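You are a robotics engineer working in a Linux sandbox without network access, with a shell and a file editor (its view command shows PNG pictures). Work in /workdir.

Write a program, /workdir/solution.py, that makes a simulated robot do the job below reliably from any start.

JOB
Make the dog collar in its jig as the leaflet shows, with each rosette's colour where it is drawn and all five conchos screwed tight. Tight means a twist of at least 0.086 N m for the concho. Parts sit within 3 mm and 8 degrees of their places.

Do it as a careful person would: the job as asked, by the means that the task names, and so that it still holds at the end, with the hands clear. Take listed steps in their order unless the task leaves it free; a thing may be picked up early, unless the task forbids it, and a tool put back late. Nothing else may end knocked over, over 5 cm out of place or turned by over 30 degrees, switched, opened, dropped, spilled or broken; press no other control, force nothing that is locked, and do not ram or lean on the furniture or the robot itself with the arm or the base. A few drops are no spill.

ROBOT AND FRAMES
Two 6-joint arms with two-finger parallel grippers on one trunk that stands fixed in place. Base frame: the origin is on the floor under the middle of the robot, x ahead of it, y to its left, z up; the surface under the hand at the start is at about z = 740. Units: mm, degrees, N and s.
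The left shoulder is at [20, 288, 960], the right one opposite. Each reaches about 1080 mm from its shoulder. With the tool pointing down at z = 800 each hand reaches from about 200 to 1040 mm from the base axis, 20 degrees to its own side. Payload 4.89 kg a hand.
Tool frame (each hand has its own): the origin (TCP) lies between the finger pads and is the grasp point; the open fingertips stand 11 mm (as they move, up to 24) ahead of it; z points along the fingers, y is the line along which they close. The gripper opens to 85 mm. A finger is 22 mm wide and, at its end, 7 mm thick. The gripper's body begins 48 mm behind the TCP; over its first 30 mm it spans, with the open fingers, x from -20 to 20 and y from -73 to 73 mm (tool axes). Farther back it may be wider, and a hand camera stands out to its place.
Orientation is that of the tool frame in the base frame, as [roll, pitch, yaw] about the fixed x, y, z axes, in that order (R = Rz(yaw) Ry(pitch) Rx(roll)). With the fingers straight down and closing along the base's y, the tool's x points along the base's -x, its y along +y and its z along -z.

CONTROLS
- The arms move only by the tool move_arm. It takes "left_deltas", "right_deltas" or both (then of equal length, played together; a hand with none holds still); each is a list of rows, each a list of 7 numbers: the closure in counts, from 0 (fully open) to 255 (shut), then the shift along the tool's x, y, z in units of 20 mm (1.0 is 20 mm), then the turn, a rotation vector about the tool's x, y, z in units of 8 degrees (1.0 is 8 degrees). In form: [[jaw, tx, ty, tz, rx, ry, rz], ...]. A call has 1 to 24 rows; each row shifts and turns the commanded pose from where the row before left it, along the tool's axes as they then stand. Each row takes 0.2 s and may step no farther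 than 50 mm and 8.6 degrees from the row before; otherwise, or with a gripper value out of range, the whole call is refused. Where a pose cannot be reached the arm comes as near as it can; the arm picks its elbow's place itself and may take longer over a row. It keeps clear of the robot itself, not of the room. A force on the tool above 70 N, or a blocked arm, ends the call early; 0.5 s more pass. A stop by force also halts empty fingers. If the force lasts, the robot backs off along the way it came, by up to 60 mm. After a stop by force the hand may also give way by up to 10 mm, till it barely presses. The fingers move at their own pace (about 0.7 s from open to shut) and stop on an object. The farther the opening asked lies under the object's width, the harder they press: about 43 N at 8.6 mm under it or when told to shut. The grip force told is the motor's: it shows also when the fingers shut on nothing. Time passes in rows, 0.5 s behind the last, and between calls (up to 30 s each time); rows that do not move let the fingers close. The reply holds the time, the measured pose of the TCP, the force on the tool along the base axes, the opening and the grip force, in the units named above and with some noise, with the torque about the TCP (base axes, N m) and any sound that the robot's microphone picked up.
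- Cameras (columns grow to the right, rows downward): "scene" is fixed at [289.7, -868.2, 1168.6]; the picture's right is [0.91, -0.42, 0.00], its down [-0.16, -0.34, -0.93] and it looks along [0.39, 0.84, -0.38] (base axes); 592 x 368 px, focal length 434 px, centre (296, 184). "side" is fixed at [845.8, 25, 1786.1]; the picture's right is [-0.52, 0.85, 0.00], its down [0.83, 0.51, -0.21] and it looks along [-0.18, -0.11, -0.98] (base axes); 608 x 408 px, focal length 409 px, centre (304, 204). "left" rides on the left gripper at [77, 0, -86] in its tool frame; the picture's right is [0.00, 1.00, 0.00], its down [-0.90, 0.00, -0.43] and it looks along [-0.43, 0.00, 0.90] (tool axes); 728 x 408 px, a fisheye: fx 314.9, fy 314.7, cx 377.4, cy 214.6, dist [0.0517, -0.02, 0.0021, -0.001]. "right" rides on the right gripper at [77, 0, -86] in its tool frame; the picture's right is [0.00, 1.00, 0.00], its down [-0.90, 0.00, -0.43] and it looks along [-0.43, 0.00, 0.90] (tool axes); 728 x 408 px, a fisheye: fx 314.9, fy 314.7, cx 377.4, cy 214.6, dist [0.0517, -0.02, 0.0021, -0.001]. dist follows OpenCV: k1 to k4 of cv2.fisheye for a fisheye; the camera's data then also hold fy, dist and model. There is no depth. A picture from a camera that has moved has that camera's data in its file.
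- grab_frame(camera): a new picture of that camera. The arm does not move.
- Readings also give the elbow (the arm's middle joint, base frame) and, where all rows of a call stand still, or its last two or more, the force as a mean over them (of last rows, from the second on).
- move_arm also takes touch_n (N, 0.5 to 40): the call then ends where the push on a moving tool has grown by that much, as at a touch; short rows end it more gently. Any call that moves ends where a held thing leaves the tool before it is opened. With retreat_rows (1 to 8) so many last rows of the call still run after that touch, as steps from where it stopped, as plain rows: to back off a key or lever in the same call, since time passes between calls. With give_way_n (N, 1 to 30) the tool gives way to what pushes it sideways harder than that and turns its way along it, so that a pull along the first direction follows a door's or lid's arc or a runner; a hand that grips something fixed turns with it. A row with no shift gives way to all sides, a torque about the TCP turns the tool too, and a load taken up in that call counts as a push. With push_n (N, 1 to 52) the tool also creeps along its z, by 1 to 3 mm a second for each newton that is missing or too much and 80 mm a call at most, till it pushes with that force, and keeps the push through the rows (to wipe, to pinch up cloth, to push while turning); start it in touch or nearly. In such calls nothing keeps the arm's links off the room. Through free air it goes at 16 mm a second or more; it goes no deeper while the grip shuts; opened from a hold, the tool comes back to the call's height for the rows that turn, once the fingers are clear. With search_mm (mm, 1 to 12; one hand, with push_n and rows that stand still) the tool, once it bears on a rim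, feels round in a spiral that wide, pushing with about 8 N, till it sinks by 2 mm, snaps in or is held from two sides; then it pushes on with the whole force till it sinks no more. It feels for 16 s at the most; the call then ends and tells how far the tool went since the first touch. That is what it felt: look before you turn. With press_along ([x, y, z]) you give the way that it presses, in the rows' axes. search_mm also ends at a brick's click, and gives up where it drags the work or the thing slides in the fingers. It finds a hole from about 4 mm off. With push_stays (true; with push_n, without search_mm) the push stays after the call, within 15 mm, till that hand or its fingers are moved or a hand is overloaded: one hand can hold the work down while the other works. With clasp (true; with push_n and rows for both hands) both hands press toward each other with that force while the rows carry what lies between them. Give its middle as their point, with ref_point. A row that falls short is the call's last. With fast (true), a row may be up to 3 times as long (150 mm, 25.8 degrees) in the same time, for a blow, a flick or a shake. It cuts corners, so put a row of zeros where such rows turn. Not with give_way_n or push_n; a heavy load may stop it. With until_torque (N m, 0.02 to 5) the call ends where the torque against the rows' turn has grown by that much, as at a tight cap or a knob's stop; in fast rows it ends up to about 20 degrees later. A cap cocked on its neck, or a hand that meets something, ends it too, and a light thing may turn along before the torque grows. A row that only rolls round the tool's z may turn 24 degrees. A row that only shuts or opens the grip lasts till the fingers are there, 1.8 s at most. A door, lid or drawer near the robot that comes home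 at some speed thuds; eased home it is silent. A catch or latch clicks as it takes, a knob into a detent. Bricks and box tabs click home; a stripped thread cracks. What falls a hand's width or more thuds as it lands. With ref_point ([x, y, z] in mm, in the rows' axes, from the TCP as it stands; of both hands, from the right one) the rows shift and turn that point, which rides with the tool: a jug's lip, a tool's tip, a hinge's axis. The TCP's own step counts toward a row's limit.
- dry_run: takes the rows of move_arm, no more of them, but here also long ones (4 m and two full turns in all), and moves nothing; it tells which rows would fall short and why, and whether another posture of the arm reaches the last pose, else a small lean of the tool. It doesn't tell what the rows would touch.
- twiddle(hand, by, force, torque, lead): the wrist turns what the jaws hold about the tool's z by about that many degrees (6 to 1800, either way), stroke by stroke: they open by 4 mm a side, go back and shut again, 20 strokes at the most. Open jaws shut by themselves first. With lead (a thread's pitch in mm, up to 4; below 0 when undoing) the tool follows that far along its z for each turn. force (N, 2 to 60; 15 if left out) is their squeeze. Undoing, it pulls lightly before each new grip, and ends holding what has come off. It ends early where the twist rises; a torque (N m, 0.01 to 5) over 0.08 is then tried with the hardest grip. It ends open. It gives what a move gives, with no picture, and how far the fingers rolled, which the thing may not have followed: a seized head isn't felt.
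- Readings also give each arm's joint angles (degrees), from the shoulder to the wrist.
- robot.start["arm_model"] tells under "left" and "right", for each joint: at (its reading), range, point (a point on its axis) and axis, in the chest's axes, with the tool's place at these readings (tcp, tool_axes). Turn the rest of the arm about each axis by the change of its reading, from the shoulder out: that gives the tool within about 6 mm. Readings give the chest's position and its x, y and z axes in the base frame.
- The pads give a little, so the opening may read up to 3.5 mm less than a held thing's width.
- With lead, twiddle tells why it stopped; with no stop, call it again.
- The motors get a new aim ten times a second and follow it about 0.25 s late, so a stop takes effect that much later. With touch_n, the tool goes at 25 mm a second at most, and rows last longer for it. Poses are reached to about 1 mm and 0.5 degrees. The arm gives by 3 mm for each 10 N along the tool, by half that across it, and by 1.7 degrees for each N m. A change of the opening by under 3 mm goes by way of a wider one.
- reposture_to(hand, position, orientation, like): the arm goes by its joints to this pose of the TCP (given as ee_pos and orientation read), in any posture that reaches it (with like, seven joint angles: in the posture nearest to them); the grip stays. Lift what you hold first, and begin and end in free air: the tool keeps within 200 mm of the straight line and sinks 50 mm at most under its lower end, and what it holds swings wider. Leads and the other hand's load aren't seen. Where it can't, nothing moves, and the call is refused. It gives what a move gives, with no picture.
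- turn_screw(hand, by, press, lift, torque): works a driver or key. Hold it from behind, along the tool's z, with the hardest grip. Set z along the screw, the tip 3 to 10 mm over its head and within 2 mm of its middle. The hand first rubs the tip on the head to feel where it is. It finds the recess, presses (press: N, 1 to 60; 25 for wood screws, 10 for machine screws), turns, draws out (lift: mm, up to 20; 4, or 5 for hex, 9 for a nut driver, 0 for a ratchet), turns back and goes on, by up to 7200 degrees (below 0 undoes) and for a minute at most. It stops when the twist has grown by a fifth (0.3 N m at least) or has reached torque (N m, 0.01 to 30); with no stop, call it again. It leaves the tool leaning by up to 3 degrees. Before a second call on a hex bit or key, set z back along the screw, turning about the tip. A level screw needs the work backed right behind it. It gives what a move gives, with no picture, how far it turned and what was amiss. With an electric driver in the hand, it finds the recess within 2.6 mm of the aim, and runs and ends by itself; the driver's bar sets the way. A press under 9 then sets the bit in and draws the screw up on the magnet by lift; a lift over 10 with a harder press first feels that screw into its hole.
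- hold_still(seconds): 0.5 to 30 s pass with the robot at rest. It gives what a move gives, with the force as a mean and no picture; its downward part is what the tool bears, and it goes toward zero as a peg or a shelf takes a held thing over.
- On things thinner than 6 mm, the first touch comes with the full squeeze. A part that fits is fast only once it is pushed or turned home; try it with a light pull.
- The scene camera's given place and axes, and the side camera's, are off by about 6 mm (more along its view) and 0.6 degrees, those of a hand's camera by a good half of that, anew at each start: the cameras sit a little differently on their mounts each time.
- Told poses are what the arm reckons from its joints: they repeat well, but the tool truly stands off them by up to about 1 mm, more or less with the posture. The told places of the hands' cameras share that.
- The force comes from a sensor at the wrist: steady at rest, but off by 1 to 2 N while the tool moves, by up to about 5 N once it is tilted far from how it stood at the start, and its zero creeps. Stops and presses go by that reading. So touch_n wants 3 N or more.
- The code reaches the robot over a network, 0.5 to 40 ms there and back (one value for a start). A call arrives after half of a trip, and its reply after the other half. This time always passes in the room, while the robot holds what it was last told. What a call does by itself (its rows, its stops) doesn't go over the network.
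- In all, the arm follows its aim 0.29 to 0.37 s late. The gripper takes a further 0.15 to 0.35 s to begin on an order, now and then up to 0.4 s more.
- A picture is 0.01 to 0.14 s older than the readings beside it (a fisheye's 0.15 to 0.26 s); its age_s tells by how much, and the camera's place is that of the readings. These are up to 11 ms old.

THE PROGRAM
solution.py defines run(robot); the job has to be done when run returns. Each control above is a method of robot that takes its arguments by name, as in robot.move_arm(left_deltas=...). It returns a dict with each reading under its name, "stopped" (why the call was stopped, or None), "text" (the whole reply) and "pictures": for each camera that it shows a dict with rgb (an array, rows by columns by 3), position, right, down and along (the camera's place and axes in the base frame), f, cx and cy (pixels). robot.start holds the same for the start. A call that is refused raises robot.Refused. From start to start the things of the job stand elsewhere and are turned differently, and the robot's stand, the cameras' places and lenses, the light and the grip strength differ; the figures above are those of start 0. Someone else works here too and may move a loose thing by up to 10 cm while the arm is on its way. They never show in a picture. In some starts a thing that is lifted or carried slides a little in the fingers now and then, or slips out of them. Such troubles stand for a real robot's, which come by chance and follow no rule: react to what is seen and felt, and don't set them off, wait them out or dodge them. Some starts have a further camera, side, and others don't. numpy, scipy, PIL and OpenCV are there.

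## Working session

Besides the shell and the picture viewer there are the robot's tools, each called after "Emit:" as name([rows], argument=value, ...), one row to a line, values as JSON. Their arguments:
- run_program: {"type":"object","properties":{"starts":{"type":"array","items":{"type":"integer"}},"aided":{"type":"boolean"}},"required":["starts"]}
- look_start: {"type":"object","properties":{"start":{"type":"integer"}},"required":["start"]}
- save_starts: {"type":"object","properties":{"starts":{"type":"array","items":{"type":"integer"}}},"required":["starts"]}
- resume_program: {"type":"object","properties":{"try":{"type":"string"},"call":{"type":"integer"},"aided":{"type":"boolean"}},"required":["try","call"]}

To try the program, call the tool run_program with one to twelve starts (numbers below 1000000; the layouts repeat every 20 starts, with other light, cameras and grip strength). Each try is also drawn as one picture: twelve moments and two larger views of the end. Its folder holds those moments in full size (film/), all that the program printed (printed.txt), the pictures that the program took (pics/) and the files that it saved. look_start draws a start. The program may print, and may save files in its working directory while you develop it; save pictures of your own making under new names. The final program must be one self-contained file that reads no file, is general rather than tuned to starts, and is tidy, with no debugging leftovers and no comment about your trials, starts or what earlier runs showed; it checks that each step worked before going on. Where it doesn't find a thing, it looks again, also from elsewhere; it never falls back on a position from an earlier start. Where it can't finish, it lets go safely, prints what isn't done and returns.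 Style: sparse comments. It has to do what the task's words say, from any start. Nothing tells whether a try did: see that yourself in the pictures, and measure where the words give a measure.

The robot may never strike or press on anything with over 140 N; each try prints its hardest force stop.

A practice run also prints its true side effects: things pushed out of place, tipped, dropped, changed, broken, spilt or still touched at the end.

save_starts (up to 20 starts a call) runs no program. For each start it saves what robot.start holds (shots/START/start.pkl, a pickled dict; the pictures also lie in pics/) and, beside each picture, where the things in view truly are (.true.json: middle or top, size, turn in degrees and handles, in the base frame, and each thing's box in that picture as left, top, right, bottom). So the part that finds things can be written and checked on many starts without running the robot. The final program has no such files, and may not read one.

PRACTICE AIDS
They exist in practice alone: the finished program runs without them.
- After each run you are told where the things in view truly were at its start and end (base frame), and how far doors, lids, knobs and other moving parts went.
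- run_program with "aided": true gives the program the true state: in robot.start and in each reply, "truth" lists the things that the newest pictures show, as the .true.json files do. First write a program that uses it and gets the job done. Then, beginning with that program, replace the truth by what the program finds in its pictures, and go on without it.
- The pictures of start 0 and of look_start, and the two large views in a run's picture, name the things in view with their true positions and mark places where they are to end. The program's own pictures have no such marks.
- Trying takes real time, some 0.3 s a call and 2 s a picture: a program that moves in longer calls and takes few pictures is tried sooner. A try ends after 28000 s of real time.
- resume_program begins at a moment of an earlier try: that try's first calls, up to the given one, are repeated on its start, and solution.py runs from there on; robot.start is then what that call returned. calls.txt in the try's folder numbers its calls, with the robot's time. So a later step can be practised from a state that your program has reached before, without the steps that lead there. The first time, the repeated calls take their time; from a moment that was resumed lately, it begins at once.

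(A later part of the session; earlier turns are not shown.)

```bash
cd /workdir && cat src/p2.py
```

```text
# ---------------------------------------------------------------- arms

class Arm:
    """One arm with its hand camera, steered in the bench frame."""

    def __init__(self, robot, side):
        self.robot, self.side, self.sign = robot, side, 1 if side == "left" else -1
        self.bench = Pose(np.array([AHEAD, 0.0, TABLE - MAT_Z]), LEVEL)
        self.jaw, self.load, self.grey, self.stopped = 0.0, None, 0j, None
        self.spare_places = cycle([np.array([x, 35.0 * self.sign, 0]) for x in (REST_X[0] + 25, REST_X[1] - 25)])
        self.read(robot.start)
        self.resync()
        picture = robot.start["pictures"][side]
        offset = np.subtract(picture["position"], robot.start[f"{side}_ee_pos"])
        self.mount = np.r_[camera_axes(picture).inv().apply(offset), 0, 0, 0]

    def read(self, reply):
        turn = Rot.from_euler("xyz", reply[f"{self.side}_orientation"], degrees=True)
        self.pose = self.bench.inv() * Pose(np.array(reply[f"{self.side}_ee_pos"]), turn)
        self.opening = reply[f"{self.side}_opening"]
        self.twist = reply[f"{self.side}_ft_torque"][2]

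    def rebase(self, frame):
        self.bench = self.bench * frame
        self.pose, self.aim = frame.inv() * self.pose, frame.inv() * self.aim

    def resync(self):
        self.aim, self.samples = self.pose, 1

    def learn(self):
        """Rows add to a commanded pose that is not told; track it by where the hand ends up."""
        self.samples = min(self.samples + 1, 3)
        shift, turn = self.aim.inv() * self.pose
        self.aim = self.aim * Pose(shift / self.samples, Rot.from_rotvec(turn.as_rotvec() / self.samples))

    def send(self, steps, **options):
        """Play (shift, rotation vector) steps in the tool's axes. False if they were stopped."""
        rows = [[self.jaw, *map(float, np.r_[shift / 20, turn / 8])] for shift, turn in steps]
        for first in range(0, len(rows), 24):
            reply = self.robot.move_arm(**{f"{self.side}_deltas": rows[first:first + 24]}, **options)
            self.read(reply)
            self.stopped = reply["stopped"]
            if self.stopped:
                self.resync()
                return False
        return True

    def follow(self, poses, step=45.0, **options):
        steps, last = [], self.aim
        for pose in poses:
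            shift, turn = last.inv() * pose
            turn = turn.as_rotvec(degrees=True)
            count = 1 + int(max(np.linalg.norm(shift) / step, np.linalg.norm(turn) / 8))
            steps += [(Rot.from_rotvec(-turn * k / count, degrees=True).apply(shift / count), turn / count)
                      for k in range(count)]
            last = pose
        far = np.linalg.norm(last.at - self.aim.at) > 20
        if not self.send(steps, **options):
            return False
        self.aim = last
        if np.linalg.norm(self.pose.at - last.at) > 3:
            self.resync()
        elif far:
            self.learn()
        return True

    def move(self, *poses, step=45.0):
        if not self.follow(poses, step):
            raise Trouble("the move was stopped" if self.holds() or not self.load else "it slipped out")

    def travel(self, at, turn):
        """Go up, across and down; higher where the leaflet may be in the way."""
        height = SURVEY_Z if max(self.aim.at[0], at[0]) > LEAFLET_X else CLEAR_Z
        start, end = (raised(point, max(point[2], height)) for point in (self.aim.at, at))
        midway = down((heading(self.aim.turn) + heading(turn)) / 2)
        self.move(Pose(start, self.aim.turn), Pose(start, self.aim.turn),
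                  Pose((start + end) / 2, midway), Pose(end, turn), Pose(np.array(at, float), turn))

    def rise(self, height, step=15.0):
        self.move(Pose(self.aim.at + height * UP, self.aim.turn), step=step)

    def lower(self, z, step=2.0, force=4.0):
        """Go straight down to a height. False if something was touched first."""
        free = self.follow([Pose(raised(self.aim.at, z), self.aim.turn)], step, touch_n=force)
        if free and self.pose.at[2] > z + 5:
            raise Trouble("the arm does not reach")
        return free

    def reaches(self, pose):
        shift, turn = self.aim.inv() * pose
        row = [self.jaw, *map(float, np.r_[shift / 20, turn.as_rotvec(degrees=True) / 8])]
        return "fall short" not in self.robot.dry_run(**{f"{self.side}_deltas": [row]})["text"]

    def settle(self, pose, angle):
        """Come to a pose from above, again and again until the joints stick close to it."""
        for k in range(6):
            offset = np.array([3.0 * (-1) ** k, 3.0 * (-1) ** (k // 2), 4.0])
            self.move(Pose(pose.at + offset, pose.turn * about("xyz", (1, 1, 1.5))), pose)
            self.rest()
            if apart(self.pose.at, pose.at) < 0.35 and abs(heading(self.pose.turn) - heading(pose.turn)) < angle:
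                return
            self.learn()

    def roll(self, degrees, feed=0.0, **options):
        """Turn about the tool's z, clockwise from above."""
        count = 1 + int(abs(degrees) / 24)
        free = self.send([(UP * feed / count, UP * degrees / count)] * count, **options)
        if free:
            self.aim = Pose(raised(self.aim.at, self.pose.at[2]), self.aim.turn * about("z", degrees))
        return free

    def feel_for_hole(self):
        """Search round in a spiral under light pressure. True if the held part caught."""
        self.send([(0 * UP, 0 * UP)] * 3, push_n=4, search_mm=2)
        self.resync()
        return "two sides" in str(self.stopped)

    def drag(self, shift):
        """Press lightly on what is under the fingertips and draw it along."""
        count = 1 + int(np.linalg.norm(shift) / 2)
        self.send([(self.aim.turn.inv().apply(shift) / count, 0 * UP)] * count, push_n=5)
        self.resync()

    def set_jaws(self, opening):
        self.jaw = 255 * (1 - min(opening, 85) / 85)
        self.send([(0 * UP, 0 * UP)])

    def holds(self):
        return self.load is not None and -5.5 < self.opening - self.load.width < 2.5

    def release(self):
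        self.load = None
        self.set_jaws(self.opening + 10)

    def let_go(self):
        self.release()
        self.rise(max(5.0, CLEAR_Z - self.aim.at[2]))

    def rest(self):
        self.read(self.robot.hold_still(seconds=0.5))

    def look(self):
        self.rest()
        view = View(self.robot.grab_frame(camera=self.side)["pictures"][self.side], self)
        self.grey = view.grey
        return view

    def look_down_on(self, point, yaw=0.0, height=CLEAR_Z):
        self.travel(raised(point, height) + about("z", yaw).apply([CAMERA_ARM, 0, 0]), down(yaw))
        return self.look()

    def look_aslant(self, point, yaw=0.0):
        self.travel(raised(point, CLEAR_Z), down(yaw))
        return self.look()

    def park(self):
        home = self.bench.inv() * Pose(np.array([450.0, 530.0 * self.sign, 1050.0]), down())
        if apart(self.pose.at, home.at) > 20:
            self.move(Pose(raised(self.aim.at, max(self.aim.at[2], 130)), self.aim.turn))
            self.travel(*home)


# ---------------------------------------------------------------- measuring the bench

def find_jig(arm, height):
    """Put the arm's bench frame on the jig."""
    for point in ((-100, 60), (-190, 220), (-190, -100), (20, 220), (20, -100)):
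        view = arm.look_down_on(point, height=290)
        jig = find_bar(view, raised(point, JIG_Z) + [100, 0, 0], 170, Patch.between_rails, 36, 400, 0.09)
        if jig:
            view = arm.look_down_on(jig.at, heading(jig.turn), height)
            jig = find_bar(view, jig.at, 70, Patch.between_rails, 36, 400, 0.09)
        if jig:
            arm.rebase(Pose(raised(find_post_row(view, jig), 0), jig.turn))
            arm.rebase(measure_posts(arm, 0, search=12))
            return
    raise Trouble("the jig was not found")


def feel_height(arm):
    """Touch the strap in the jig, between two posts."""
    touch = JIG_Z + fingertip(0)
    arm.set_jaws(0)
    arm.travel([0, GAPS[2] * arm.sign, CLEAR_Z], down())
    if not arm.lower(touch - 20, 3.0):
        arm.rise(4)
        if not arm.lower(touch - 20, 0.7):
            arm.rebase(Pose((arm.pose.at[2] - touch) * UP, LEVEL))
            arm.rise(30)
            return
    raise Trouble("the jig was not felt")


def calibrate(arm):
    """Find how the camera sits on the hand, from the face strap's holes."""
    arm.set_jaws(85)
    strap, views = find_strip(arm, FACE), []
    for x, z, yaw, lean in ((0, 120, 0, 0), (0, 45, 90, 0), (0, 45, 0, 25), (0, 45, -90, 0),
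                            (30, 45, 0, -20), (-80, 50, 0, 0)):
        arm.travel(strap.at + [x, 0, z], down(yaw, lean))
        views.append(arm.look())
    start = state = np.concatenate([arm.mount] + [strap.along(y=y, z=1).at for y in POSTS])
    for search in (10, 3):
        sights = [(view, k, view.pixels(at)) for view in views for k, hole in enumerate(state[6:].reshape(5, 3))
                  if (at := find_hole(view, hole, search)) is not None]

        def misfit(p):
            for view in views:
                view.place(p[:6])
            gaps = [view.pixels(p[6:].reshape(5, 3)[k]) - pixel for view, k, pixel in sights]
            return np.concatenate(gaps + [0.01 * (p - start)])

        state = least_squares(misfit, state, loss="soft_l1", f_scale=0.3).x
        gaps = abs(misfit(state)[:2 * len(sights)])
    if len(sights) < 15 or np.percentile(gaps, 85) > 0.6:
        raise Trouble("the camera could not be calibrated")
    error = HOLE_Z - np.median(state[8::3])
    arm.mount = state[:6] + np.r_[error * UP @ views[0].axes if abs(error) < 3 else 0 * UP, 0, 0, 0]


def measure_posts(arm, yaw, beside=0.0, search=5.0):
    """The pose of the row of posts, from its two ends."""
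    ends = []
    for y in (POSTS[0], POSTS[-1]):
        for along, height in ((0, CLEAR_Z), (-5, CLEAR_Z + 10), (5, CLEAR_Z + 25)):
            end = find_post(arm.look_down_on((beside, y + along), yaw, height), np.array([0, y, POST_TOP]), search)
            if end is not None:
                ends.append(end)
                break
    if len(ends) < 2 or abs(apart(*ends) - (POSTS[-1] - POSTS[0])) > 2.5:
        raise Trouble("the posts were not seen")
    x, y, _ = ends[1] - ends[0]
    return Pose(raised(np.mean(ends, axis=0), 0), about("z", math.degrees(math.atan2(-x, y))))


def find_strip(arm, part, first=(70, 0)):
    """A strip's middle, wherever it lies."""
    for point in (first, (70, 0), (-50, 0), (30, 120), (30, -120), (140, 0), (-130, 0)):
        view = arm.look_down_on(point, height=110)
        bar = find_bar(view, raised(point, REST_Z + 3) + [40, 0, 0], 100, leather(part), part.width, part.length, 0.06)
        strip = bar and fit_strip(view, part, bar)
        if bar and not (strip and abs(strip.at[1] - point[1]) < 20 and (on_rests(strip) or in_jig(part, strip))):
            view = arm.look_down_on((strip or bar).at, heading(bar.turn), 110)
            bar = strip or find_bar(view, bar.at, 40, leather(part), part.width, part.length, 0.06)
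            strip = bar and fit_strip(view, part, bar) or strip
        if strip and MAT_Z - 4 < strip.at[2] < POST_TOP + 8:
            return strip
    raise Trouble(f"the {part.name} was not found")


def on_rests(strip):
    return REST_X[0] + 5 < strip.at[0] < REST_X[1] and abs(strip.at[1]) < 45 and abs(strip.at[2] - REST_Z - 1.5) < 3


def in_jig(part, strip):
    x, y, z = strip.at
    return abs(x) < 2.5 and abs(y) < 5 and z < part.seat + part.thick / 2 + 4 and abs(heading(strip.turn)) < 1.5


def sight_post(arm, y, yaw=0.0):
    """A view from right above a post, and the post's top. The bench frame follows a shifted board."""
    guess = np.array([0, y, POST_TOP])
    for height, search in ((CLEAR_Z - 6, 4.5), (CLEAR_Z + 5, 8), (CLEAR_Z + 15, 20), (CLEAR_Z, 4.5)):
        view = arm.look_down_on(guess, yaw, height)
        top = find_post(view, guess, search)
        if top is not None and apart(top, guess) <= 2:
            return view, top
        if top is not None:
            arm.rebase(Pose(top - guess, LEVEL))
    raise Trouble("the post was not seen")


# ---------------------------------------------------------------- handling

def pick_up(arm, part, base, yaw, shift=0.0, margin=10.0, leans=(0, -6, -12)):
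    """Grip a part whose underside is at base, lift it, and return its pose in the tool frame."""
    reach = fingertip(part.width)
    tips = raised(base.at, max(base.at[2] + part.grip, ground(base.at) - 2.5))
    grips = [Pose(tips, down(yaw, lean)).along(x=shift, z=-reach) for lean in leans]
    grip = next((grip for grip in grips if arm.reaches(grip)), grips[0])
    arm.set_jaws(part.width + margin)
    above = max(base.at[2] + part.thick, POST_TOP if on_jig(tips, 30) else REST_Z) + 7
    arm.travel(raised(grip.at, above + reach), grip.turn)
    arm.lower(grip.at[2])
    if arm.pose.at[2] - fingertip(arm.opening) > base.at[2] + max(0.5 * part.thick, 2.5):
        raise Trouble(f"the fingers found no room beside the {part.name}")
    return close_on(arm, part, base)


def close_on(arm, part, pose):
    arm.set_jaws(part.width - 11)
    arm.load = part
    hold = arm.pose.inv() * pose
    if arm.holds():
        arm.rise(22)
    if not arm.holds():
        raise Trouble(f"the {part.name} is not in the fingers")
    return Pose(hold.at * [1, 0, 1], hold.turn)


def set_down(arm, place, yaw, lean=0.0):
    """Lower what is held until it bears on something, and let go."""
    reach = fingertip(arm.load.width)
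    arm.travel(*Pose(place + 25 * UP, down(yaw, lean)).along(z=-reach))
    arm.lower(reach - 3, 1.5)
    arm.release()
    arm.rise(25)


def put_aside(arm):
    """Lay the held part where it can be gripped anew, and return the place."""
    strip = arm.load.rest
    place = np.array([strip, 0, REST_Z]) if strip else next(arm.spare_places)
    set_down(arm, place, -90 if strip else 0)
    return place


def free_spot(arm, leads):
    spots = [np.array([x, y * arm.sign, 0.0]) for x in (95, 145) for y in (190, 140)]
    return max(spots, key=lambda spot: min([70] + [apart(spot, lead.at) for lead in leads]))


def grip_leaning(arm, hold, spot, beside):
    """Lay the held part on a spot and grip it anew, leaning, with the pads' low corners beside its middle."""
    part, yaw = arm.load, -90 * arm.sign
    set_down(arm, spot - down(yaw).apply(hold.at * [1, 0, 0]), yaw)
    grip = Pose(spot + [0, beside * arm.sign, 0], down(yaw, LEAN)).along(x=-FINGER / 2, z=-fingertip(part.width))
    arm.move(Pose(grip.at + 15 * UP, grip.turn))
    arm.lower(grip.at[2] - 3, 1.0)
    arm.rise(0.5)
    return close_on(arm, part, Pose(spot + 2 / 3 * part.thick * UP, LEVEL))


def tip_over(arm, hold, spot, leans):
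    """Swing the held part from one lean to another, lower it onto a spot, and let go."""
    arm.move(*(Pose(spot + 42 * UP, down(-90 * arm.sign, lean)).along(*-hold.at) for lean in np.linspace(*leans, 15)))
< truncated lines 340-399 >
...rm.travel([part.backdrop, 0, CLEAR_Z - 8], down(-90))
            seen = fit_held_strip(arm.look(), (arm.pose * hold).along(z=part.thick - 0.5))
            hold = arm.pose.inv() * seen.along(z=0.5 - part.thick) if seen else hold
            if thread(arm, hold, row, POST_TOP - part.seat + part.grip - 1.5, 4):
                break
        else:
            raise Trouble(f"the {part.name} does not go over the posts")
        arm.rise(25)
        strip = find_strip(arm, part, first=(-50, 0))
    if not in_jig(part, strip):
        raise Trouble(f"the {part.name} is not in the jig")


def turn_rosette_over(arm, hold, leads):
    """Tip the held rosette past upright so that it topples, and return where it comes to lie."""
    part = arm.load
    spot = free_spot(arm, leads + spot_conchos(arm.look_down_on((BOARD_X[1] - 60, 165 * arm.sign), height=SURVEY_Z)))
    tip_over(arm, grip_leaning(arm, hold, spot, 0.0), spot, (LEAN, LEAN - 103))
    return spot + [0, -0.55 * part.width * arm.sign, part.thick]


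def pick_rosette(arm, view, part, rosette, choice):
    """Grip a rosette. Its pose in the tool frame, or None if the grip is only good for putting it aside."""
    bottom = rosette.at[2] - part.thick / 2
    floor = min((PEG_Z, ground(rosette.at)), key=lambda z: abs(z - bottom))
    flat = tilt(rosette.turn) < 6 and abs(floor - bottom) < 2.5
    petal = wrap(heading(rosette.turn), 30)
    if tilt(rosette.turn) < 8:
        yaws = petal + np.outer((-1, 1), np.arange(22.5, 90, 15)).ravel()
    else:
        yaws = wrap(downhill(rosette.turn), 180) + span(12, 12)
    base = Pose(raised(rosette.at, floor if flat else bottom), about("z", petal))
    grips = free_grips(view, base.at, max(base.at[2] - 3, ground(base.at)), part.width, yaws, span(9, 4.5))
    yaw, shift = grips[choice % len(grips)]
    hold = pick_up(arm, part if flat else part._replace(grip=-6), base, yaw, shift)
    return hold if flat and abs(shift) < 5 and tilt(arm.pose.turn) > 177 else None


def place_rosette(arm, colour, hold, y):
    part = arm.load
    view, post = sight_post(arm, y, heading(hold.turn.inv()))
    held = (arm.pose * hold).along(z=part.thick / 2)
    middle, seen = held.at, fit_rosette([view], part, colour, held, 3.0)
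    if seen and np.linalg.norm(seen.at - middle) < 1.5 and tilt(seen.turn) < 8:
        middle = raised((seen.at + middle) / 2, middle[2])
    elif (hole := find_hole(view, middle + UP, 4)) is None or apart(hole, middle) > 2:
        raise Trouble(f"the {part.name} has shifted in the fingers")
    hold = arm.pose.inv() * Pose(middle - part.thick / 2 * UP, about("z", heading(seen.turn)) if seen else LEVEL)
    if not thread(arm, hold, Pose(post, LEVEL), POST_TOP - part.seat + part.grip - 1.2, 2.5):
        raise Trouble(f"the {part.name} does not go over its post")
    arm.rise(20)


def rosette_seated(arm, part, colour, y):
    """Whether the rosette shows round its post, and nothing is felt above the post's top."""
    arm.set_jaws(0)
    view = arm.look_down_on((0, y))
    post = find_post(view, np.array([0, y, POST_TOP]), 5)
    if post is None or not rosette_on(view, part, colour, post):
        return False
    arm.travel(raised(post, CLEAR_Z), down())
    clear = arm.lower(POST_TOP + 2 + fingertip(0))
    arm.rise(15)
    return clear


def sight_concho(arm, lead):
    """A view from above a lead, and the pose of the concho there or None."""
    arm.set_jaws(CONCHO.width + 10)
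    yaw = 0 if lead[0] < BOARD_X[1] - 10 else -120 if lead[0] < LEAFLET_X else 120
    views = [arm.look_down_on(lead, yaw * arm.sign)] + [arm.look_aslant(lead, turn * arm.sign) for turn in (-50, 25)]
    return views[0], fit_concho(views, lead)


def caps_post(concho, y):
    return apart(concho.at, (0, y)) < 4 and concho.at[2] > CONCHO.seat + 2


def place_concho(arm, hold, y):
    """Set the held concho on the thread of a post, and return the post's top."""
    view, post = sight_post(arm, y)
    base = (arm.pose * hold).at
    stone = find_stone(view, base + STONE_Z * UP, 10)
    if stone and apart(stone.at, base) > 2.6:
        raise Trouble("the concho has shifted in the fingers")
    thread(arm, arm.pose.inv() * Pose(base, LEVEL), Pose(post, LEVEL), 6, 1.6)
    return post


def screw_on(arm, post, least_turn):
    """Run the concho down its thread in strokes, then tighten it."""
    grip, turned = raised(post, THREAD_Z + fingertip(CONCHO.width)), 0.0
    arm.set_jaws(30)
    arm.move(Pose(grip + 3 * UP, down(heading(arm.pose.turn))), step=10)
    for _ in range(12):
        arm.roll(heading(arm.aim.turn) - STROKE)
        arm.move(Pose(grip, down(STROKE)))
        arm.set_jaws(17.5)
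        if arm.opening < 19:
            raise Trouble("there is no concho on the post")
        free = arm.roll(2 * STROKE, 0.5, until_torque=0.07)
        turned += STROKE - heading(arm.pose.turn)
        arm.set_jaws(30)
        if not free and turned > least_turn and tighten(arm, grip):
            return
    raise Trouble("the concho does not get tight")


def concho_on_post(arm, post):
    return find_stone(arm.look_aslant(post), raised(post, CONCHO.seat + STONE_Z + 1), 4) is not None


def tighten(arm, grip):
    """Turn on in small steps with the full grip, watching the twist."""
    arm.roll(heading(arm.aim.turn) - 40)
    arm.move(Pose(grip, down(40)), step=5)
    idle = []
    for _ in range(3):
        arm.rest()
        idle.append(arm.twist)
    arm.set_jaws(0)
    twists, best = [0.0], 0.0
    while best < 2 * TIGHT and len(twists) < 15:
        arm.roll(5)
        twists.append(arm.twist - np.mean(idle))
        best = max(best, np.mean(twists[-2:]))
    arm.set_jaws(30)
    return best > 1.45 * TIGHT


def right_concho(arm, view, concho, spot):
    """Bring a concho that is not upright to a free spot, and a step nearer to upright."""
    if tilt(concho.turn) > 135:
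        base = Pose(concho.at - CONCHO.thick / 2 * UP, LEVEL)
        hold = pick_up(arm, CONCHO._replace(grip=2.2), base, *concho_grip(view, base.at, 0))
        hold, leans = grip_leaning(arm, hold, spot, 6.0), (LEAN, LEAN - 90)
    else:
        toward = wrap(downhill(concho.turn) + 180, 360)
        backward = abs(toward) > 120
        grip_yaw, leans = (wrap(toward + 180, 360), (0, 33)) if backward else (toward, (0, -50))
        rim = concho.along(z=RIM_Z - CONCHO.thick / 2).at
        shift = 0 if tilt(concho.turn) > 75 else 7 * (-1 if backward else 1)
        hold = pick_up(arm, CONCHO._replace(grip=2), Pose(rim - 7 * UP, LEVEL), grip_yaw, shift)
        hold = Pose(hold.at - 7 * UP, hold.turn)
        arm.travel(*Pose(spot + 30 * UP, down(-90 * arm.sign)).along(*-hold.at))
    tip_over(arm, hold, spot, leans)


def concho_grip(view, base, choice):
    widest = 30 if base[0] > BOARD_X[1] + 20 else 90
    return free_grips(view, base, base[2], CONCHO.width, span(widest, 15), span(8, 4))[choice]


# ---------------------------------------------------------------- the job

class Job:
    def __init__(self, robot):
        self.left, self.right = Arm(robot, "left"), Arm(robot, "right")
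        self.arm = self.left
        self.leads, self.pegs = [], []
        self.mounted = {colour: [] for colour in (*HUES, "silver")}
        self.steps = [("measuring with the left hand", self.measure, self.left),
                      ("measuring with the right hand", self.measure, self.right)]
        self.steps += [(f"the {part.name}", self.add_strip, part) for part in (FACE, INLAY)]
        self.steps += [(f"{part.name} {k + 1} ({colour})", self.add_rosette, part, colour, POSTS[k])
                       for part in (LARGE, SMALL) for k, colour in enumerate(PATTERN[part])]
        self.steps += [(f"concho {k + 1}", self.add_concho) for k in range(len(POSTS))]

    def use(self, side):
        """The arm on that side of the middle; the other one makes way."""
        self.arm, other = (self.left, self.right) if side >= 0 else (self.right, self.left)
        other.park()
        return self.arm

    def measure(self, arm, attempt):
        self.use(arm.sign)
        if arm is self.right and not attempt:
            arm.rebase(arm.bench.inv() * self.left.bench)
        else:
            arm.rebase(arm.bench.inv() * Pose(np.array([AHEAD, 0.0, TABLE - MAT_Z]), LEVEL))
            find_jig(arm, 130 + 12 * attempt)
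        feel_height(arm)
        calibrate(arm)
        arm.rebase(measure_posts(arm, 0, search=12))

    def add_strip(self, part, attempt):
        arm = self.use(1)
        if attempt in (2, 5):
            before = arm.bench
            try:
                find_jig(arm, 130)
            except Trouble:
                arm.rebase(arm.bench.inv() * before)
            self.right.rebase(before.inv() * arm.bench)
        lay_strip(arm, part)

    def survey(self, spot, stations):
        """Leads from views over both halves of the bench, the best of each place."""
        leads = []
        for side in (self.arm.sign, -self.arm.sign):
            arm = self.use(side)
            for x, y in stations:
                view = arm.look_down_on((x, side * y), height=SURVEY_Z)
                leads += [lead for lead in spot(view) if not self.is_known(view, lead)]
        self.leads = []
        for lead in sorted(leads, key=lambda lead: -lead.score):
            if all(apart(lead.at, other.at) > 18 or other.colour != lead.colour for other in self.leads):
                self.leads.append(lead)

    def is_known(self, view, lead):
        """Whether a lead is only a part that is in the collar already, or an empty peg."""
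        at = view.onto(lead.at, (lead.part.seat + lead.part.thick) * UP)
        return (any(apart(at, (0, y)) < 10 for y in self.mounted[lead.colour])
                or lead.part is CONCHO and any(apart(lead.at, peg) < 10 for peg in self.pegs))

    def candidates(self, part, colour, spot, rounds):
        """Leads of a kind, surveying again and farther afield whenever they run out."""
        def urgency(lead):
            in_the_way = on_jig(lead.at, 10) or between_rests(lead.at)
            return in_the_way, lead.score > 0.75, lead.at[1] * self.arm.sign >= 0, lead.score

        for stations in (None, *rounds):
            if stations:
                self.survey(spot, stations)
            while leads := [lead for lead in self.leads if (lead.part, lead.colour) == (part, colour)]:
                best = max(leads, key=urgency)
                self.leads = [lead for lead in self.leads if lead is not best]
                yield self.use(best.at[1]), best.at

    def add_rosette(self, part, colour, y, attempt):
        if not (attempt and rosette_seated(self.arm, part, colour, y)):
            hold = self.fetch_rosette(part, colour, attempt)
            place_rosette(self.arm, colour, hold, y)
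            if not rosette_seated(self.arm, part, colour, y):
                raise Trouble(f"the {part.name} is not on its post")
        self.mounted[colour].append(y)

    def fetch_rosette(self, part, colour, attempt):
        rounds = (NEAR_STATIONS, FAR_STATIONS) if attempt else (PEG_STATIONS, NEAR_STATIONS, FAR_STATIONS)
        for arm, lead in self.candidates(part, colour, spot_rosettes, rounds):
            for _ in range(5):
                arm.set_jaws(part.width + 10)
                views = [arm.look_down_on(lead), arm.look_aslant(lead)]
                rosette = locate_rosette(views, part, colour, lead)
                if not rosette or any(apart(rosette.at, (0, y)) < 3 for y in self.mounted[colour]):
                    break
                on_peg = abs(rosette.at[2] - part.thick / 2 - PEG_Z) < 2.5 and tilt(rosette.turn) < 6
                if on_peg:
                    self.pegs.append(rosette.at)
                hold = pick_rosette(arm, views[0], part, rosette, attempt // 2)
                if hold and (on_peg or shows_grooves(views, part, rosette)):
                    return hold
                lead = turn_rosette_over(arm, hold, self.leads) if hold else put_aside(arm)
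        raise Trouble(f"no {colour} {part.name} was found")

    def add_concho(self, attempt):
        """Screw on one more concho: one that already sits on a post, or else a loose one."""
        posts = sorted(set(POSTS) - set(self.mounted["silver"]))
        for y in posts if attempt else ():
            _, concho = sight_concho(self.arm, np.array([0, y, CONCHO.seat + STONE_Z]))
            if concho and caps_post(concho, y):
                post, least_turn = raised(concho.at, POST_TOP), 0
                break
        else:
            hold = self.fetch_concho(attempt)
            y = posts[-1] if self.arm is self.left else posts[0]
            post, least_turn = place_concho(self.arm, hold, y), SEATING_TURN
        screw_on(self.arm, post, least_turn)
        if not concho_on_post(self.arm, post):
            raise Trouble("the concho is not on its post")
        self.mounted["silver"].append(y)

    def fetch_concho(self, attempt):
        for arm, lead in self.candidates(CONCHO, "silver", spot_conchos, (NEAR_STATIONS, FAR_STATIONS)):
            for _ in range(5):
                view, concho = sight_concho(arm, lead)
                if (not concho or any(caps_post(concho, y) for y in POSTS)
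                        or any(apart(concho.at, (0, y)) < 18 for y in self.mounted["silver"])):
                    break
                if tilt(concho.turn) > 1:
                    spot = free_spot(arm, self.leads)
                    right_concho(arm, view, concho, spot)
                else:
                    bottom = concho.at[2] - CONCHO.thick / 2
                    base = raised(concho.at, ground(concho.at) if abs(bottom - ground(concho.at)) < 4 else bottom)
                    hold = pick_up(arm, CONCHO, Pose(base, LEVEL), *concho_grip(view, base, attempt // 2))
                    if tilt(arm.pose.turn) > 177:
                        return hold
                    spot = put_aside(arm)
                lead = spot + STONE_Z * UP
        raise Trouble("no loose concho was found")

    def clear_hand(self):
        if self.arm.holds():
            put_aside(self.arm)
        self.arm.let_go()

    def work(self):
        while self.steps:
            name, step, *arguments = self.steps[0]
            for attempt in range(8):
                try:
                    step(*arguments, attempt)
                    break
                except (Trouble, ValueError) as trouble:
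                    print(f"{name}: {trouble}")
                    with suppress(Trouble):
                        self.clear_hand()
                    self.leads = []
            else:
                return
            self.steps.pop(0)


def run(robot):
    job = Job(robot)
    try:
        job.work()
    except robot.Refused as refusal:
        print(f"The robot refused a call: {refusal}")
    for finish in (job.clear_hand, job.arm.park):
        with suppress(Trouble, robot.Refused):
            finish()
    print("Not done: " + ", ".join(step[0] for step in job.steps) if job.steps else "The collar is made.")
```

```bash
cd /workdir && cat f_head.py f_body.py build.sh ed.py; ls
```

```text
def _restore(spy, body):
    ST={'left': ([534.9981246420103, 105.4991972659448, 751.4998830801946], [0.0, 0.0, 0.0004464277261913692, 0.9999999003511377], [-1.8717361404690147, -34.31037042221867, -104.54548240586705, 0.27564995861419983, 0.33699101844956325, 0.15730262019756353], (-0.03324484825134277+0.043483734130859375j)), 'right': ([534.998303213083, 105.29919734566388, 751.4998830801946], [0.0, 0.0, 0.0004464277261913692, 0.9999999003511377], [1.2047786332614328, -33.29178206724864, -109.84697389010996, -0.083620180109189, -0.46994389286113925, -0.24464297722616035], (-0.028079986572265625+0.057885169982910156j))}
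    _org[0]=np.array([535.,105,752])
    pics={s: spy.r.grab_frame(camera=s)['pictures'][s] for s in ST}
    spy.start=dict(spy.r.hold_still(seconds=0.5),pictures=pics)
    def work(self):
        for a in (self.left,self.right):
            at,q,m,g=ST[a.side]; a.rebase(a.bench.inv()*Pose(np.array(at),Rot.from_quat(q))); a.mount=np.array(m); a.grey=g
            a.jaw=255*(1-a.opening/85)
        self.arm=self.right
        body(self)
    Job.work=work
def _faults(spy):
    _work = Job.work
    def again(arm, part, colour, lead):
        arm.set_jaws(part.width + 10)
        views = [arm.look_down_on(lead), arm.look_aslant(lead)]
        rosette = locate_rosette(views, part, colour, lead)
        shows_grooves(views, part, rosette)
        return pick_rosette(arm, views[0], part, rosette, 0)
    def flips(job, part, colour, attempt):
        if attempt: return
        hold = job.fetch_rosette(part, colour, 0); arm = job.arm
        lead = turn_rosette_over(arm, hold, job.leads)
        spot = np.array([95., 190 * arm.sign, 0]); yaw = -90 * arm.sign
        for up, lean, squeeze, beside in [(0.5, 35, 11, 0), (-0.7, 35, 11, 0), (0, 35, 11, -2.5), (0, 22, 11, 0), (0, 35, 7, 0), (0, -35, 11, 0)] * 3:
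            if lead is not None:
                hold = again(arm, part, colour, lead)
                set_down(arm, spot - down(yaw).apply(hold.at * [1, 0, 0]), yaw)
            grip = Pose(spot + [0, beside * arm.sign, 0], down(yaw, lean)).along(x=-11 * np.sign(lean), z=-fingertip(part.width))
            arm.move(Pose(grip.at + 15 * UP, grip.turn))
            arm.lower(grip.at[2] - 3, 1.0)
            if up: arm.rise(up)
            z = arm.pose.at[2]
            arm.set_jaws(part.width - squeeze); o = arm.opening; z2 = arm.pose.at[2]
            arm.follow([Pose(arm.aim.at + 22 * UP, arm.aim.turn)], 15)
            ok = arm.opening > part.width - 4.5 and not arm.stopped
            _w('TRIAL', up, lean, squeeze, beside, ok, '%.1f %.1f' % (z, z2), o, arm.opening)
            if ok: arm.lower(arm.aim.at[2] - 25, 2.5)
            arm.set_jaws(part.width + 7); arm.rise(15); lead = None if ok else spot + 3 * UP
    def work(self):
        k = int(abs(spy.start['left_ee_pos'][0]) * 10) % 4
        self.steps = self.steps[:2] + [('flip', lambda *a: flips(self, *a), *((LARGE, 'cream'), (SMALL, 'red'), (LARGE, 'teal'), (SMALL, 'teal'))[k])]
        _work(self)
    Job.work = work
#!/bin/bash
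cd /workdir; cat src/p1.py src/p2.py > final.py; python3 chk.py final.py | grep -v "mean in find_bar\|in calibrate\|\['run'\]\|methods \[\]"
if [ "$1" = final ]; then cp final.py solution.py; else cat final.py src/dev.py $1 > solution.py; fi
python3 -c "import solution" && wc -l final.py
def edit(path,*pairs):
    s=open(path).read()
    for a,b in pairs:
        assert s.count(a)==1,(s.count(a),a)
        s=s.replace(a,b)
    open(path,'w').write(s)
def between(path,start,end,new):
    s=open(path).read(); a=s.index(start); b=s.index(end,a) if end else len(s)
    open(path,'w').write(s[:a]+new+s[b:])
P1,P2='/workdir/src/p1.py','/workdir/src/p2.py'
an.py
base.py
body.py
build.sh
cal1.py
cam.py
chk.py
ed.py
f_body.py
f_exp.py
f_head.py
f_meas.py
f_post.py
f_res.py
f_ros.py
f_strip.py
faults.py
final.py
good_035.py
held.py
ik.py
keep_dev.py
keep_sol.py
lf.py
lg.py
lv.sh
m1.py
montage.py
pics
reg.py
reg2.py
rh.py
runs
shots
solution.py
src
st.py
st2.py
st3.py
st4.py
st5.py
st6.py
st7.py
st8.py
start0
t1.py
t2.py
t3.py
t4.py
t5.py
t6.py
t7.py
t8.py
th.py
tl.py
ts.py
v
```

```bash
cd /workdir && sed -n 334,402p src/p2.py; echo ------; diff src/p2_035.py src/p2.py | head -150
```

```text
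def tip_over(arm, hold, spot, leans):
    """Swing the held part from one lean to another, lower it onto a spot, and let go."""
    arm.move(*(Pose(spot + 42 * UP, down(-90 * arm.sign, lean)).along(*-hold.at) for lean in np.linspace(*leans, 15)))
    arm.lower(arm.aim.at[2] - 40, 1.0)
    arm.release()
    arm.rise(25, 10)


def thread(arm, hold, post, sink, least):
    """Lower the held part over its post by sink, or at least by least. False if it stays on top."""
    top = Pose(raised(post.at, POST_TOP), post.turn) * hold.inv()
    arm.travel(top.at + 7 * UP, top.turn)
    arm.settle(Pose(top.at + 2.5 * UP, top.turn), 0.15 if arm.load.length else 1.0)
    arm.lower(top.at[2] - sink, 1.3)
    if top.at[2] - arm.pose.at[2] < least:
        arm.lower(top.at[2] - sink, 0.8, force=9)
    if not arm.holds():
        raise Trouble("it slipped out")
    if top.at[2] - arm.pose.at[2] < least:
        touched = max(top.at[2], arm.pose.at[2])
        caught = arm.feel_for_hole() or touched - arm.pose.at[2] > least
        # A concho may have taken the thread unfelt, and would lift the collar.
        if not caught and arm.load.name != CONCHO.name:
            arm.rise(12)
            return False
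    arm.release()
    return True


def return_strip(arm, part, strip):
    """Take a fallen strip back to its rests or, where it cannot be gripped, draw it away from the jig."""
    offset = np.clip(min((gap - strip.at[1] for gap in GAPS), key=abs), -56, 56)
    base, yaw = strip.along(y=offset, z=-part.thick / 2), heading(strip.turn) - 90
    # Only the corners of leaning pads catch a thin strip that lies flat.
    lean = -7 if base.at[2] < ground(base.at) + 1.5 else 0
    try:
        pick_up(arm, part._replace(grip=-15), base, yaw, margin=4, leans=[lean])
    except Trouble:
        arm.let_go()
        outward = np.array([np.sign(base.at[0]), 0, 0])
        arm.set_jaws(0)
        arm.travel(raised(base.at + outward * (part.width / 2 - 1), CLEAR_Z - 5), down(yaw))
        arm.lower(fingertip(0) + ground(base.at) - 2)
        arm.drag(outward * np.clip(REST_X[0] + 2 - part.width / 2 - abs(base.at[0]), 3, 46))
        arm.rise(25)
    else:
        set_down(arm, np.array([part.rest, offset, REST_Z]), -90, lean)


def lay_strip(arm, part):
    strip = find_strip(arm, part)
    for _ in range(4):
        if not (in_jig(part, strip) or on_rests(strip)):
            return_strip(arm, part, strip)
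            strip = find_strip(arm, part)
    if on_rests(strip):
        row = measure_posts(arm, -90)
        base = Pose(raised(strip.at, REST_Z), strip.turn)
        hold = Pose(pick_up(arm, part, base, heading(strip.turn) - 90).at, down(-90).inv())
        for attempt in range(3):
            if attempt:
                row = measure_posts(arm, -90, beside=24)
            arm.travel([part.backdrop, 0, CLEAR_Z - 8], down(-90))
            seen = fit_held_strip(arm.look(), (arm.pose * hold).along(z=part.thick - 0.5))
            hold = arm.pose.inv() * seen.along(z=0.5 - part.thick) if seen else hold
            if thread(arm, hold, row, POST_TOP - part.seat + part.grip - 1.5, 4):
                break
------
319a320,343
> def free_spot(arm, leads):
>     spots = [np.array([x, y * arm.sign, 0.0]) for x in (95, 145) for y in (190, 140)]
>     return max(spots, key=lambda spot: min([70] + [apart(spot, lead.at) for lead in leads]))
> 
> 
> def grip_leaning(arm, hold, spot, beside):
>     """Lay the held part on a spot and grip it anew, leaning, with the pads' low corners beside its middle."""
>     part, yaw = arm.load, -90 * arm.sign
>     set_down(arm, spot - down(yaw).apply(hold.at * [1, 0, 0]), yaw)
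>     grip = Pose(spot + [0, beside * arm.sign, 0], down(yaw, LEAN)).along(x=-FINGER / 2, z=-fingertip(part.width))
>     arm.move(Pose(grip.at + 15 * UP, grip.turn))
>     arm.lower(grip.at[2] - 3, 1.0)
>     arm.rise(0.5)
>     return close_on(arm, part, Pose(spot + 2 / 3 * part.thick * UP, LEVEL))
> 
> 
> def tip_over(arm, hold, spot, leans):
>     """Swing the held part from one lean to another, lower it onto a spot, and let go."""
>     arm.move(*(Pose(spot + 42 * UP, down(-90 * arm.sign, lean)).along(*-hold.at) for lean in np.linspace(*leans, 15)))
>     arm.lower(arm.aim.at[2] - 40, 1.0)
>     arm.release()
>     arm.rise(25, 10)
> 
> 
386a411,418
> def turn_rosette_over(arm, hold, leads):
>     """Tip the held rosette past upright so that it topples, and return where it comes to lie."""
>     part = arm.load
>     spot = free_spot(arm, leads + spot_conchos(arm.look_down_on((BOARD_X[1] - 60, 165 * arm.sign), height=SURVEY_Z)))
>     tip_over(arm, grip_leaning(arm, hold, spot, 0.0), spot, (LEAN, LEAN - 103))
>     return spot + [0, -0.55 * part.width * arm.sign, part.thick]
> 
> 
498d529
<     yaw, reach = -90 * arm.sign, fingertip(CONCHO.width)
502,508c533
<         set_down(arm, spot - down(yaw).apply(hold.at * [1, 0, 0]), yaw)
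<         grip = Pose(spot + 6.5 * UP, down(yaw, 35)).along(z=-reach)
<         arm.move(Pose(grip.at + 15 * UP, grip.turn))
<         arm.lower(grip.at[2] - 3, 1.0)
<         arm.rise(0.5)
<         hold = close_on(arm, CONCHO, Pose(spot + 6.5 * UP, LEVEL))
<         leans = (35, -55)
---
>         hold, leans = grip_leaning(arm, hold, spot, 6.0), (LEAN, LEAN - 90)
517,521c542,543
<         arm.travel(*Pose(spot + 30 * UP, down(yaw)).along(*-hold.at))
<     arm.move(*(Pose(spot + 24 * UP, down(yaw, lean)).along(*-hold.at) for lean in np.linspace(*leans, 13)))
<     arm.lower(arm.aim.at[2] - 22, 1.0)
<     arm.release()
<     arm.rise(25, 10)
---
>         arm.travel(*Pose(spot + 30 * UP, down(-90 * arm.sign)).along(*-hold.at))
>     tip_over(arm, hold, spot, leans)
616c638
<             for _ in range(3):
---
>             for _ in range(5):
622c644,645
<                 if abs(rosette.at[2] - part.thick / 2 - PEG_Z) < 2.5 and tilt(rosette.turn) < 6:
---
>                 on_peg = abs(rosette.at[2] - part.thick / 2 - PEG_Z) < 2.5 and tilt(rosette.turn) < 6
>                 if on_peg:
624c647,648
<                 if hold := pick_rosette(arm, views[0], part, rosette, attempt // 2):
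---
>                 hold = pick_rosette(arm, views[0], part, rosette, attempt // 2)
>                 if hold and (on_peg or shows_grooves(views, part, rosette)):
626c650
<                 lead = put_aside(arm)
---
>                 lead = turn_rosette_over(arm, hold, self.leads) if hold else put_aside(arm)
654c678
<                     spot = self.free_spot()
---
>                     spot = free_spot(arm, self.leads)
665,668d688
< 
<     def free_spot(self):
<         spots = [np.array([x, y * self.arm.sign, 0.0]) for x in (95, 145) for y in (190, 140)]
<         return max(spots, key=lambda spot: min([70] + [apart(spot, lead.at) for lead in self.leads]))
```

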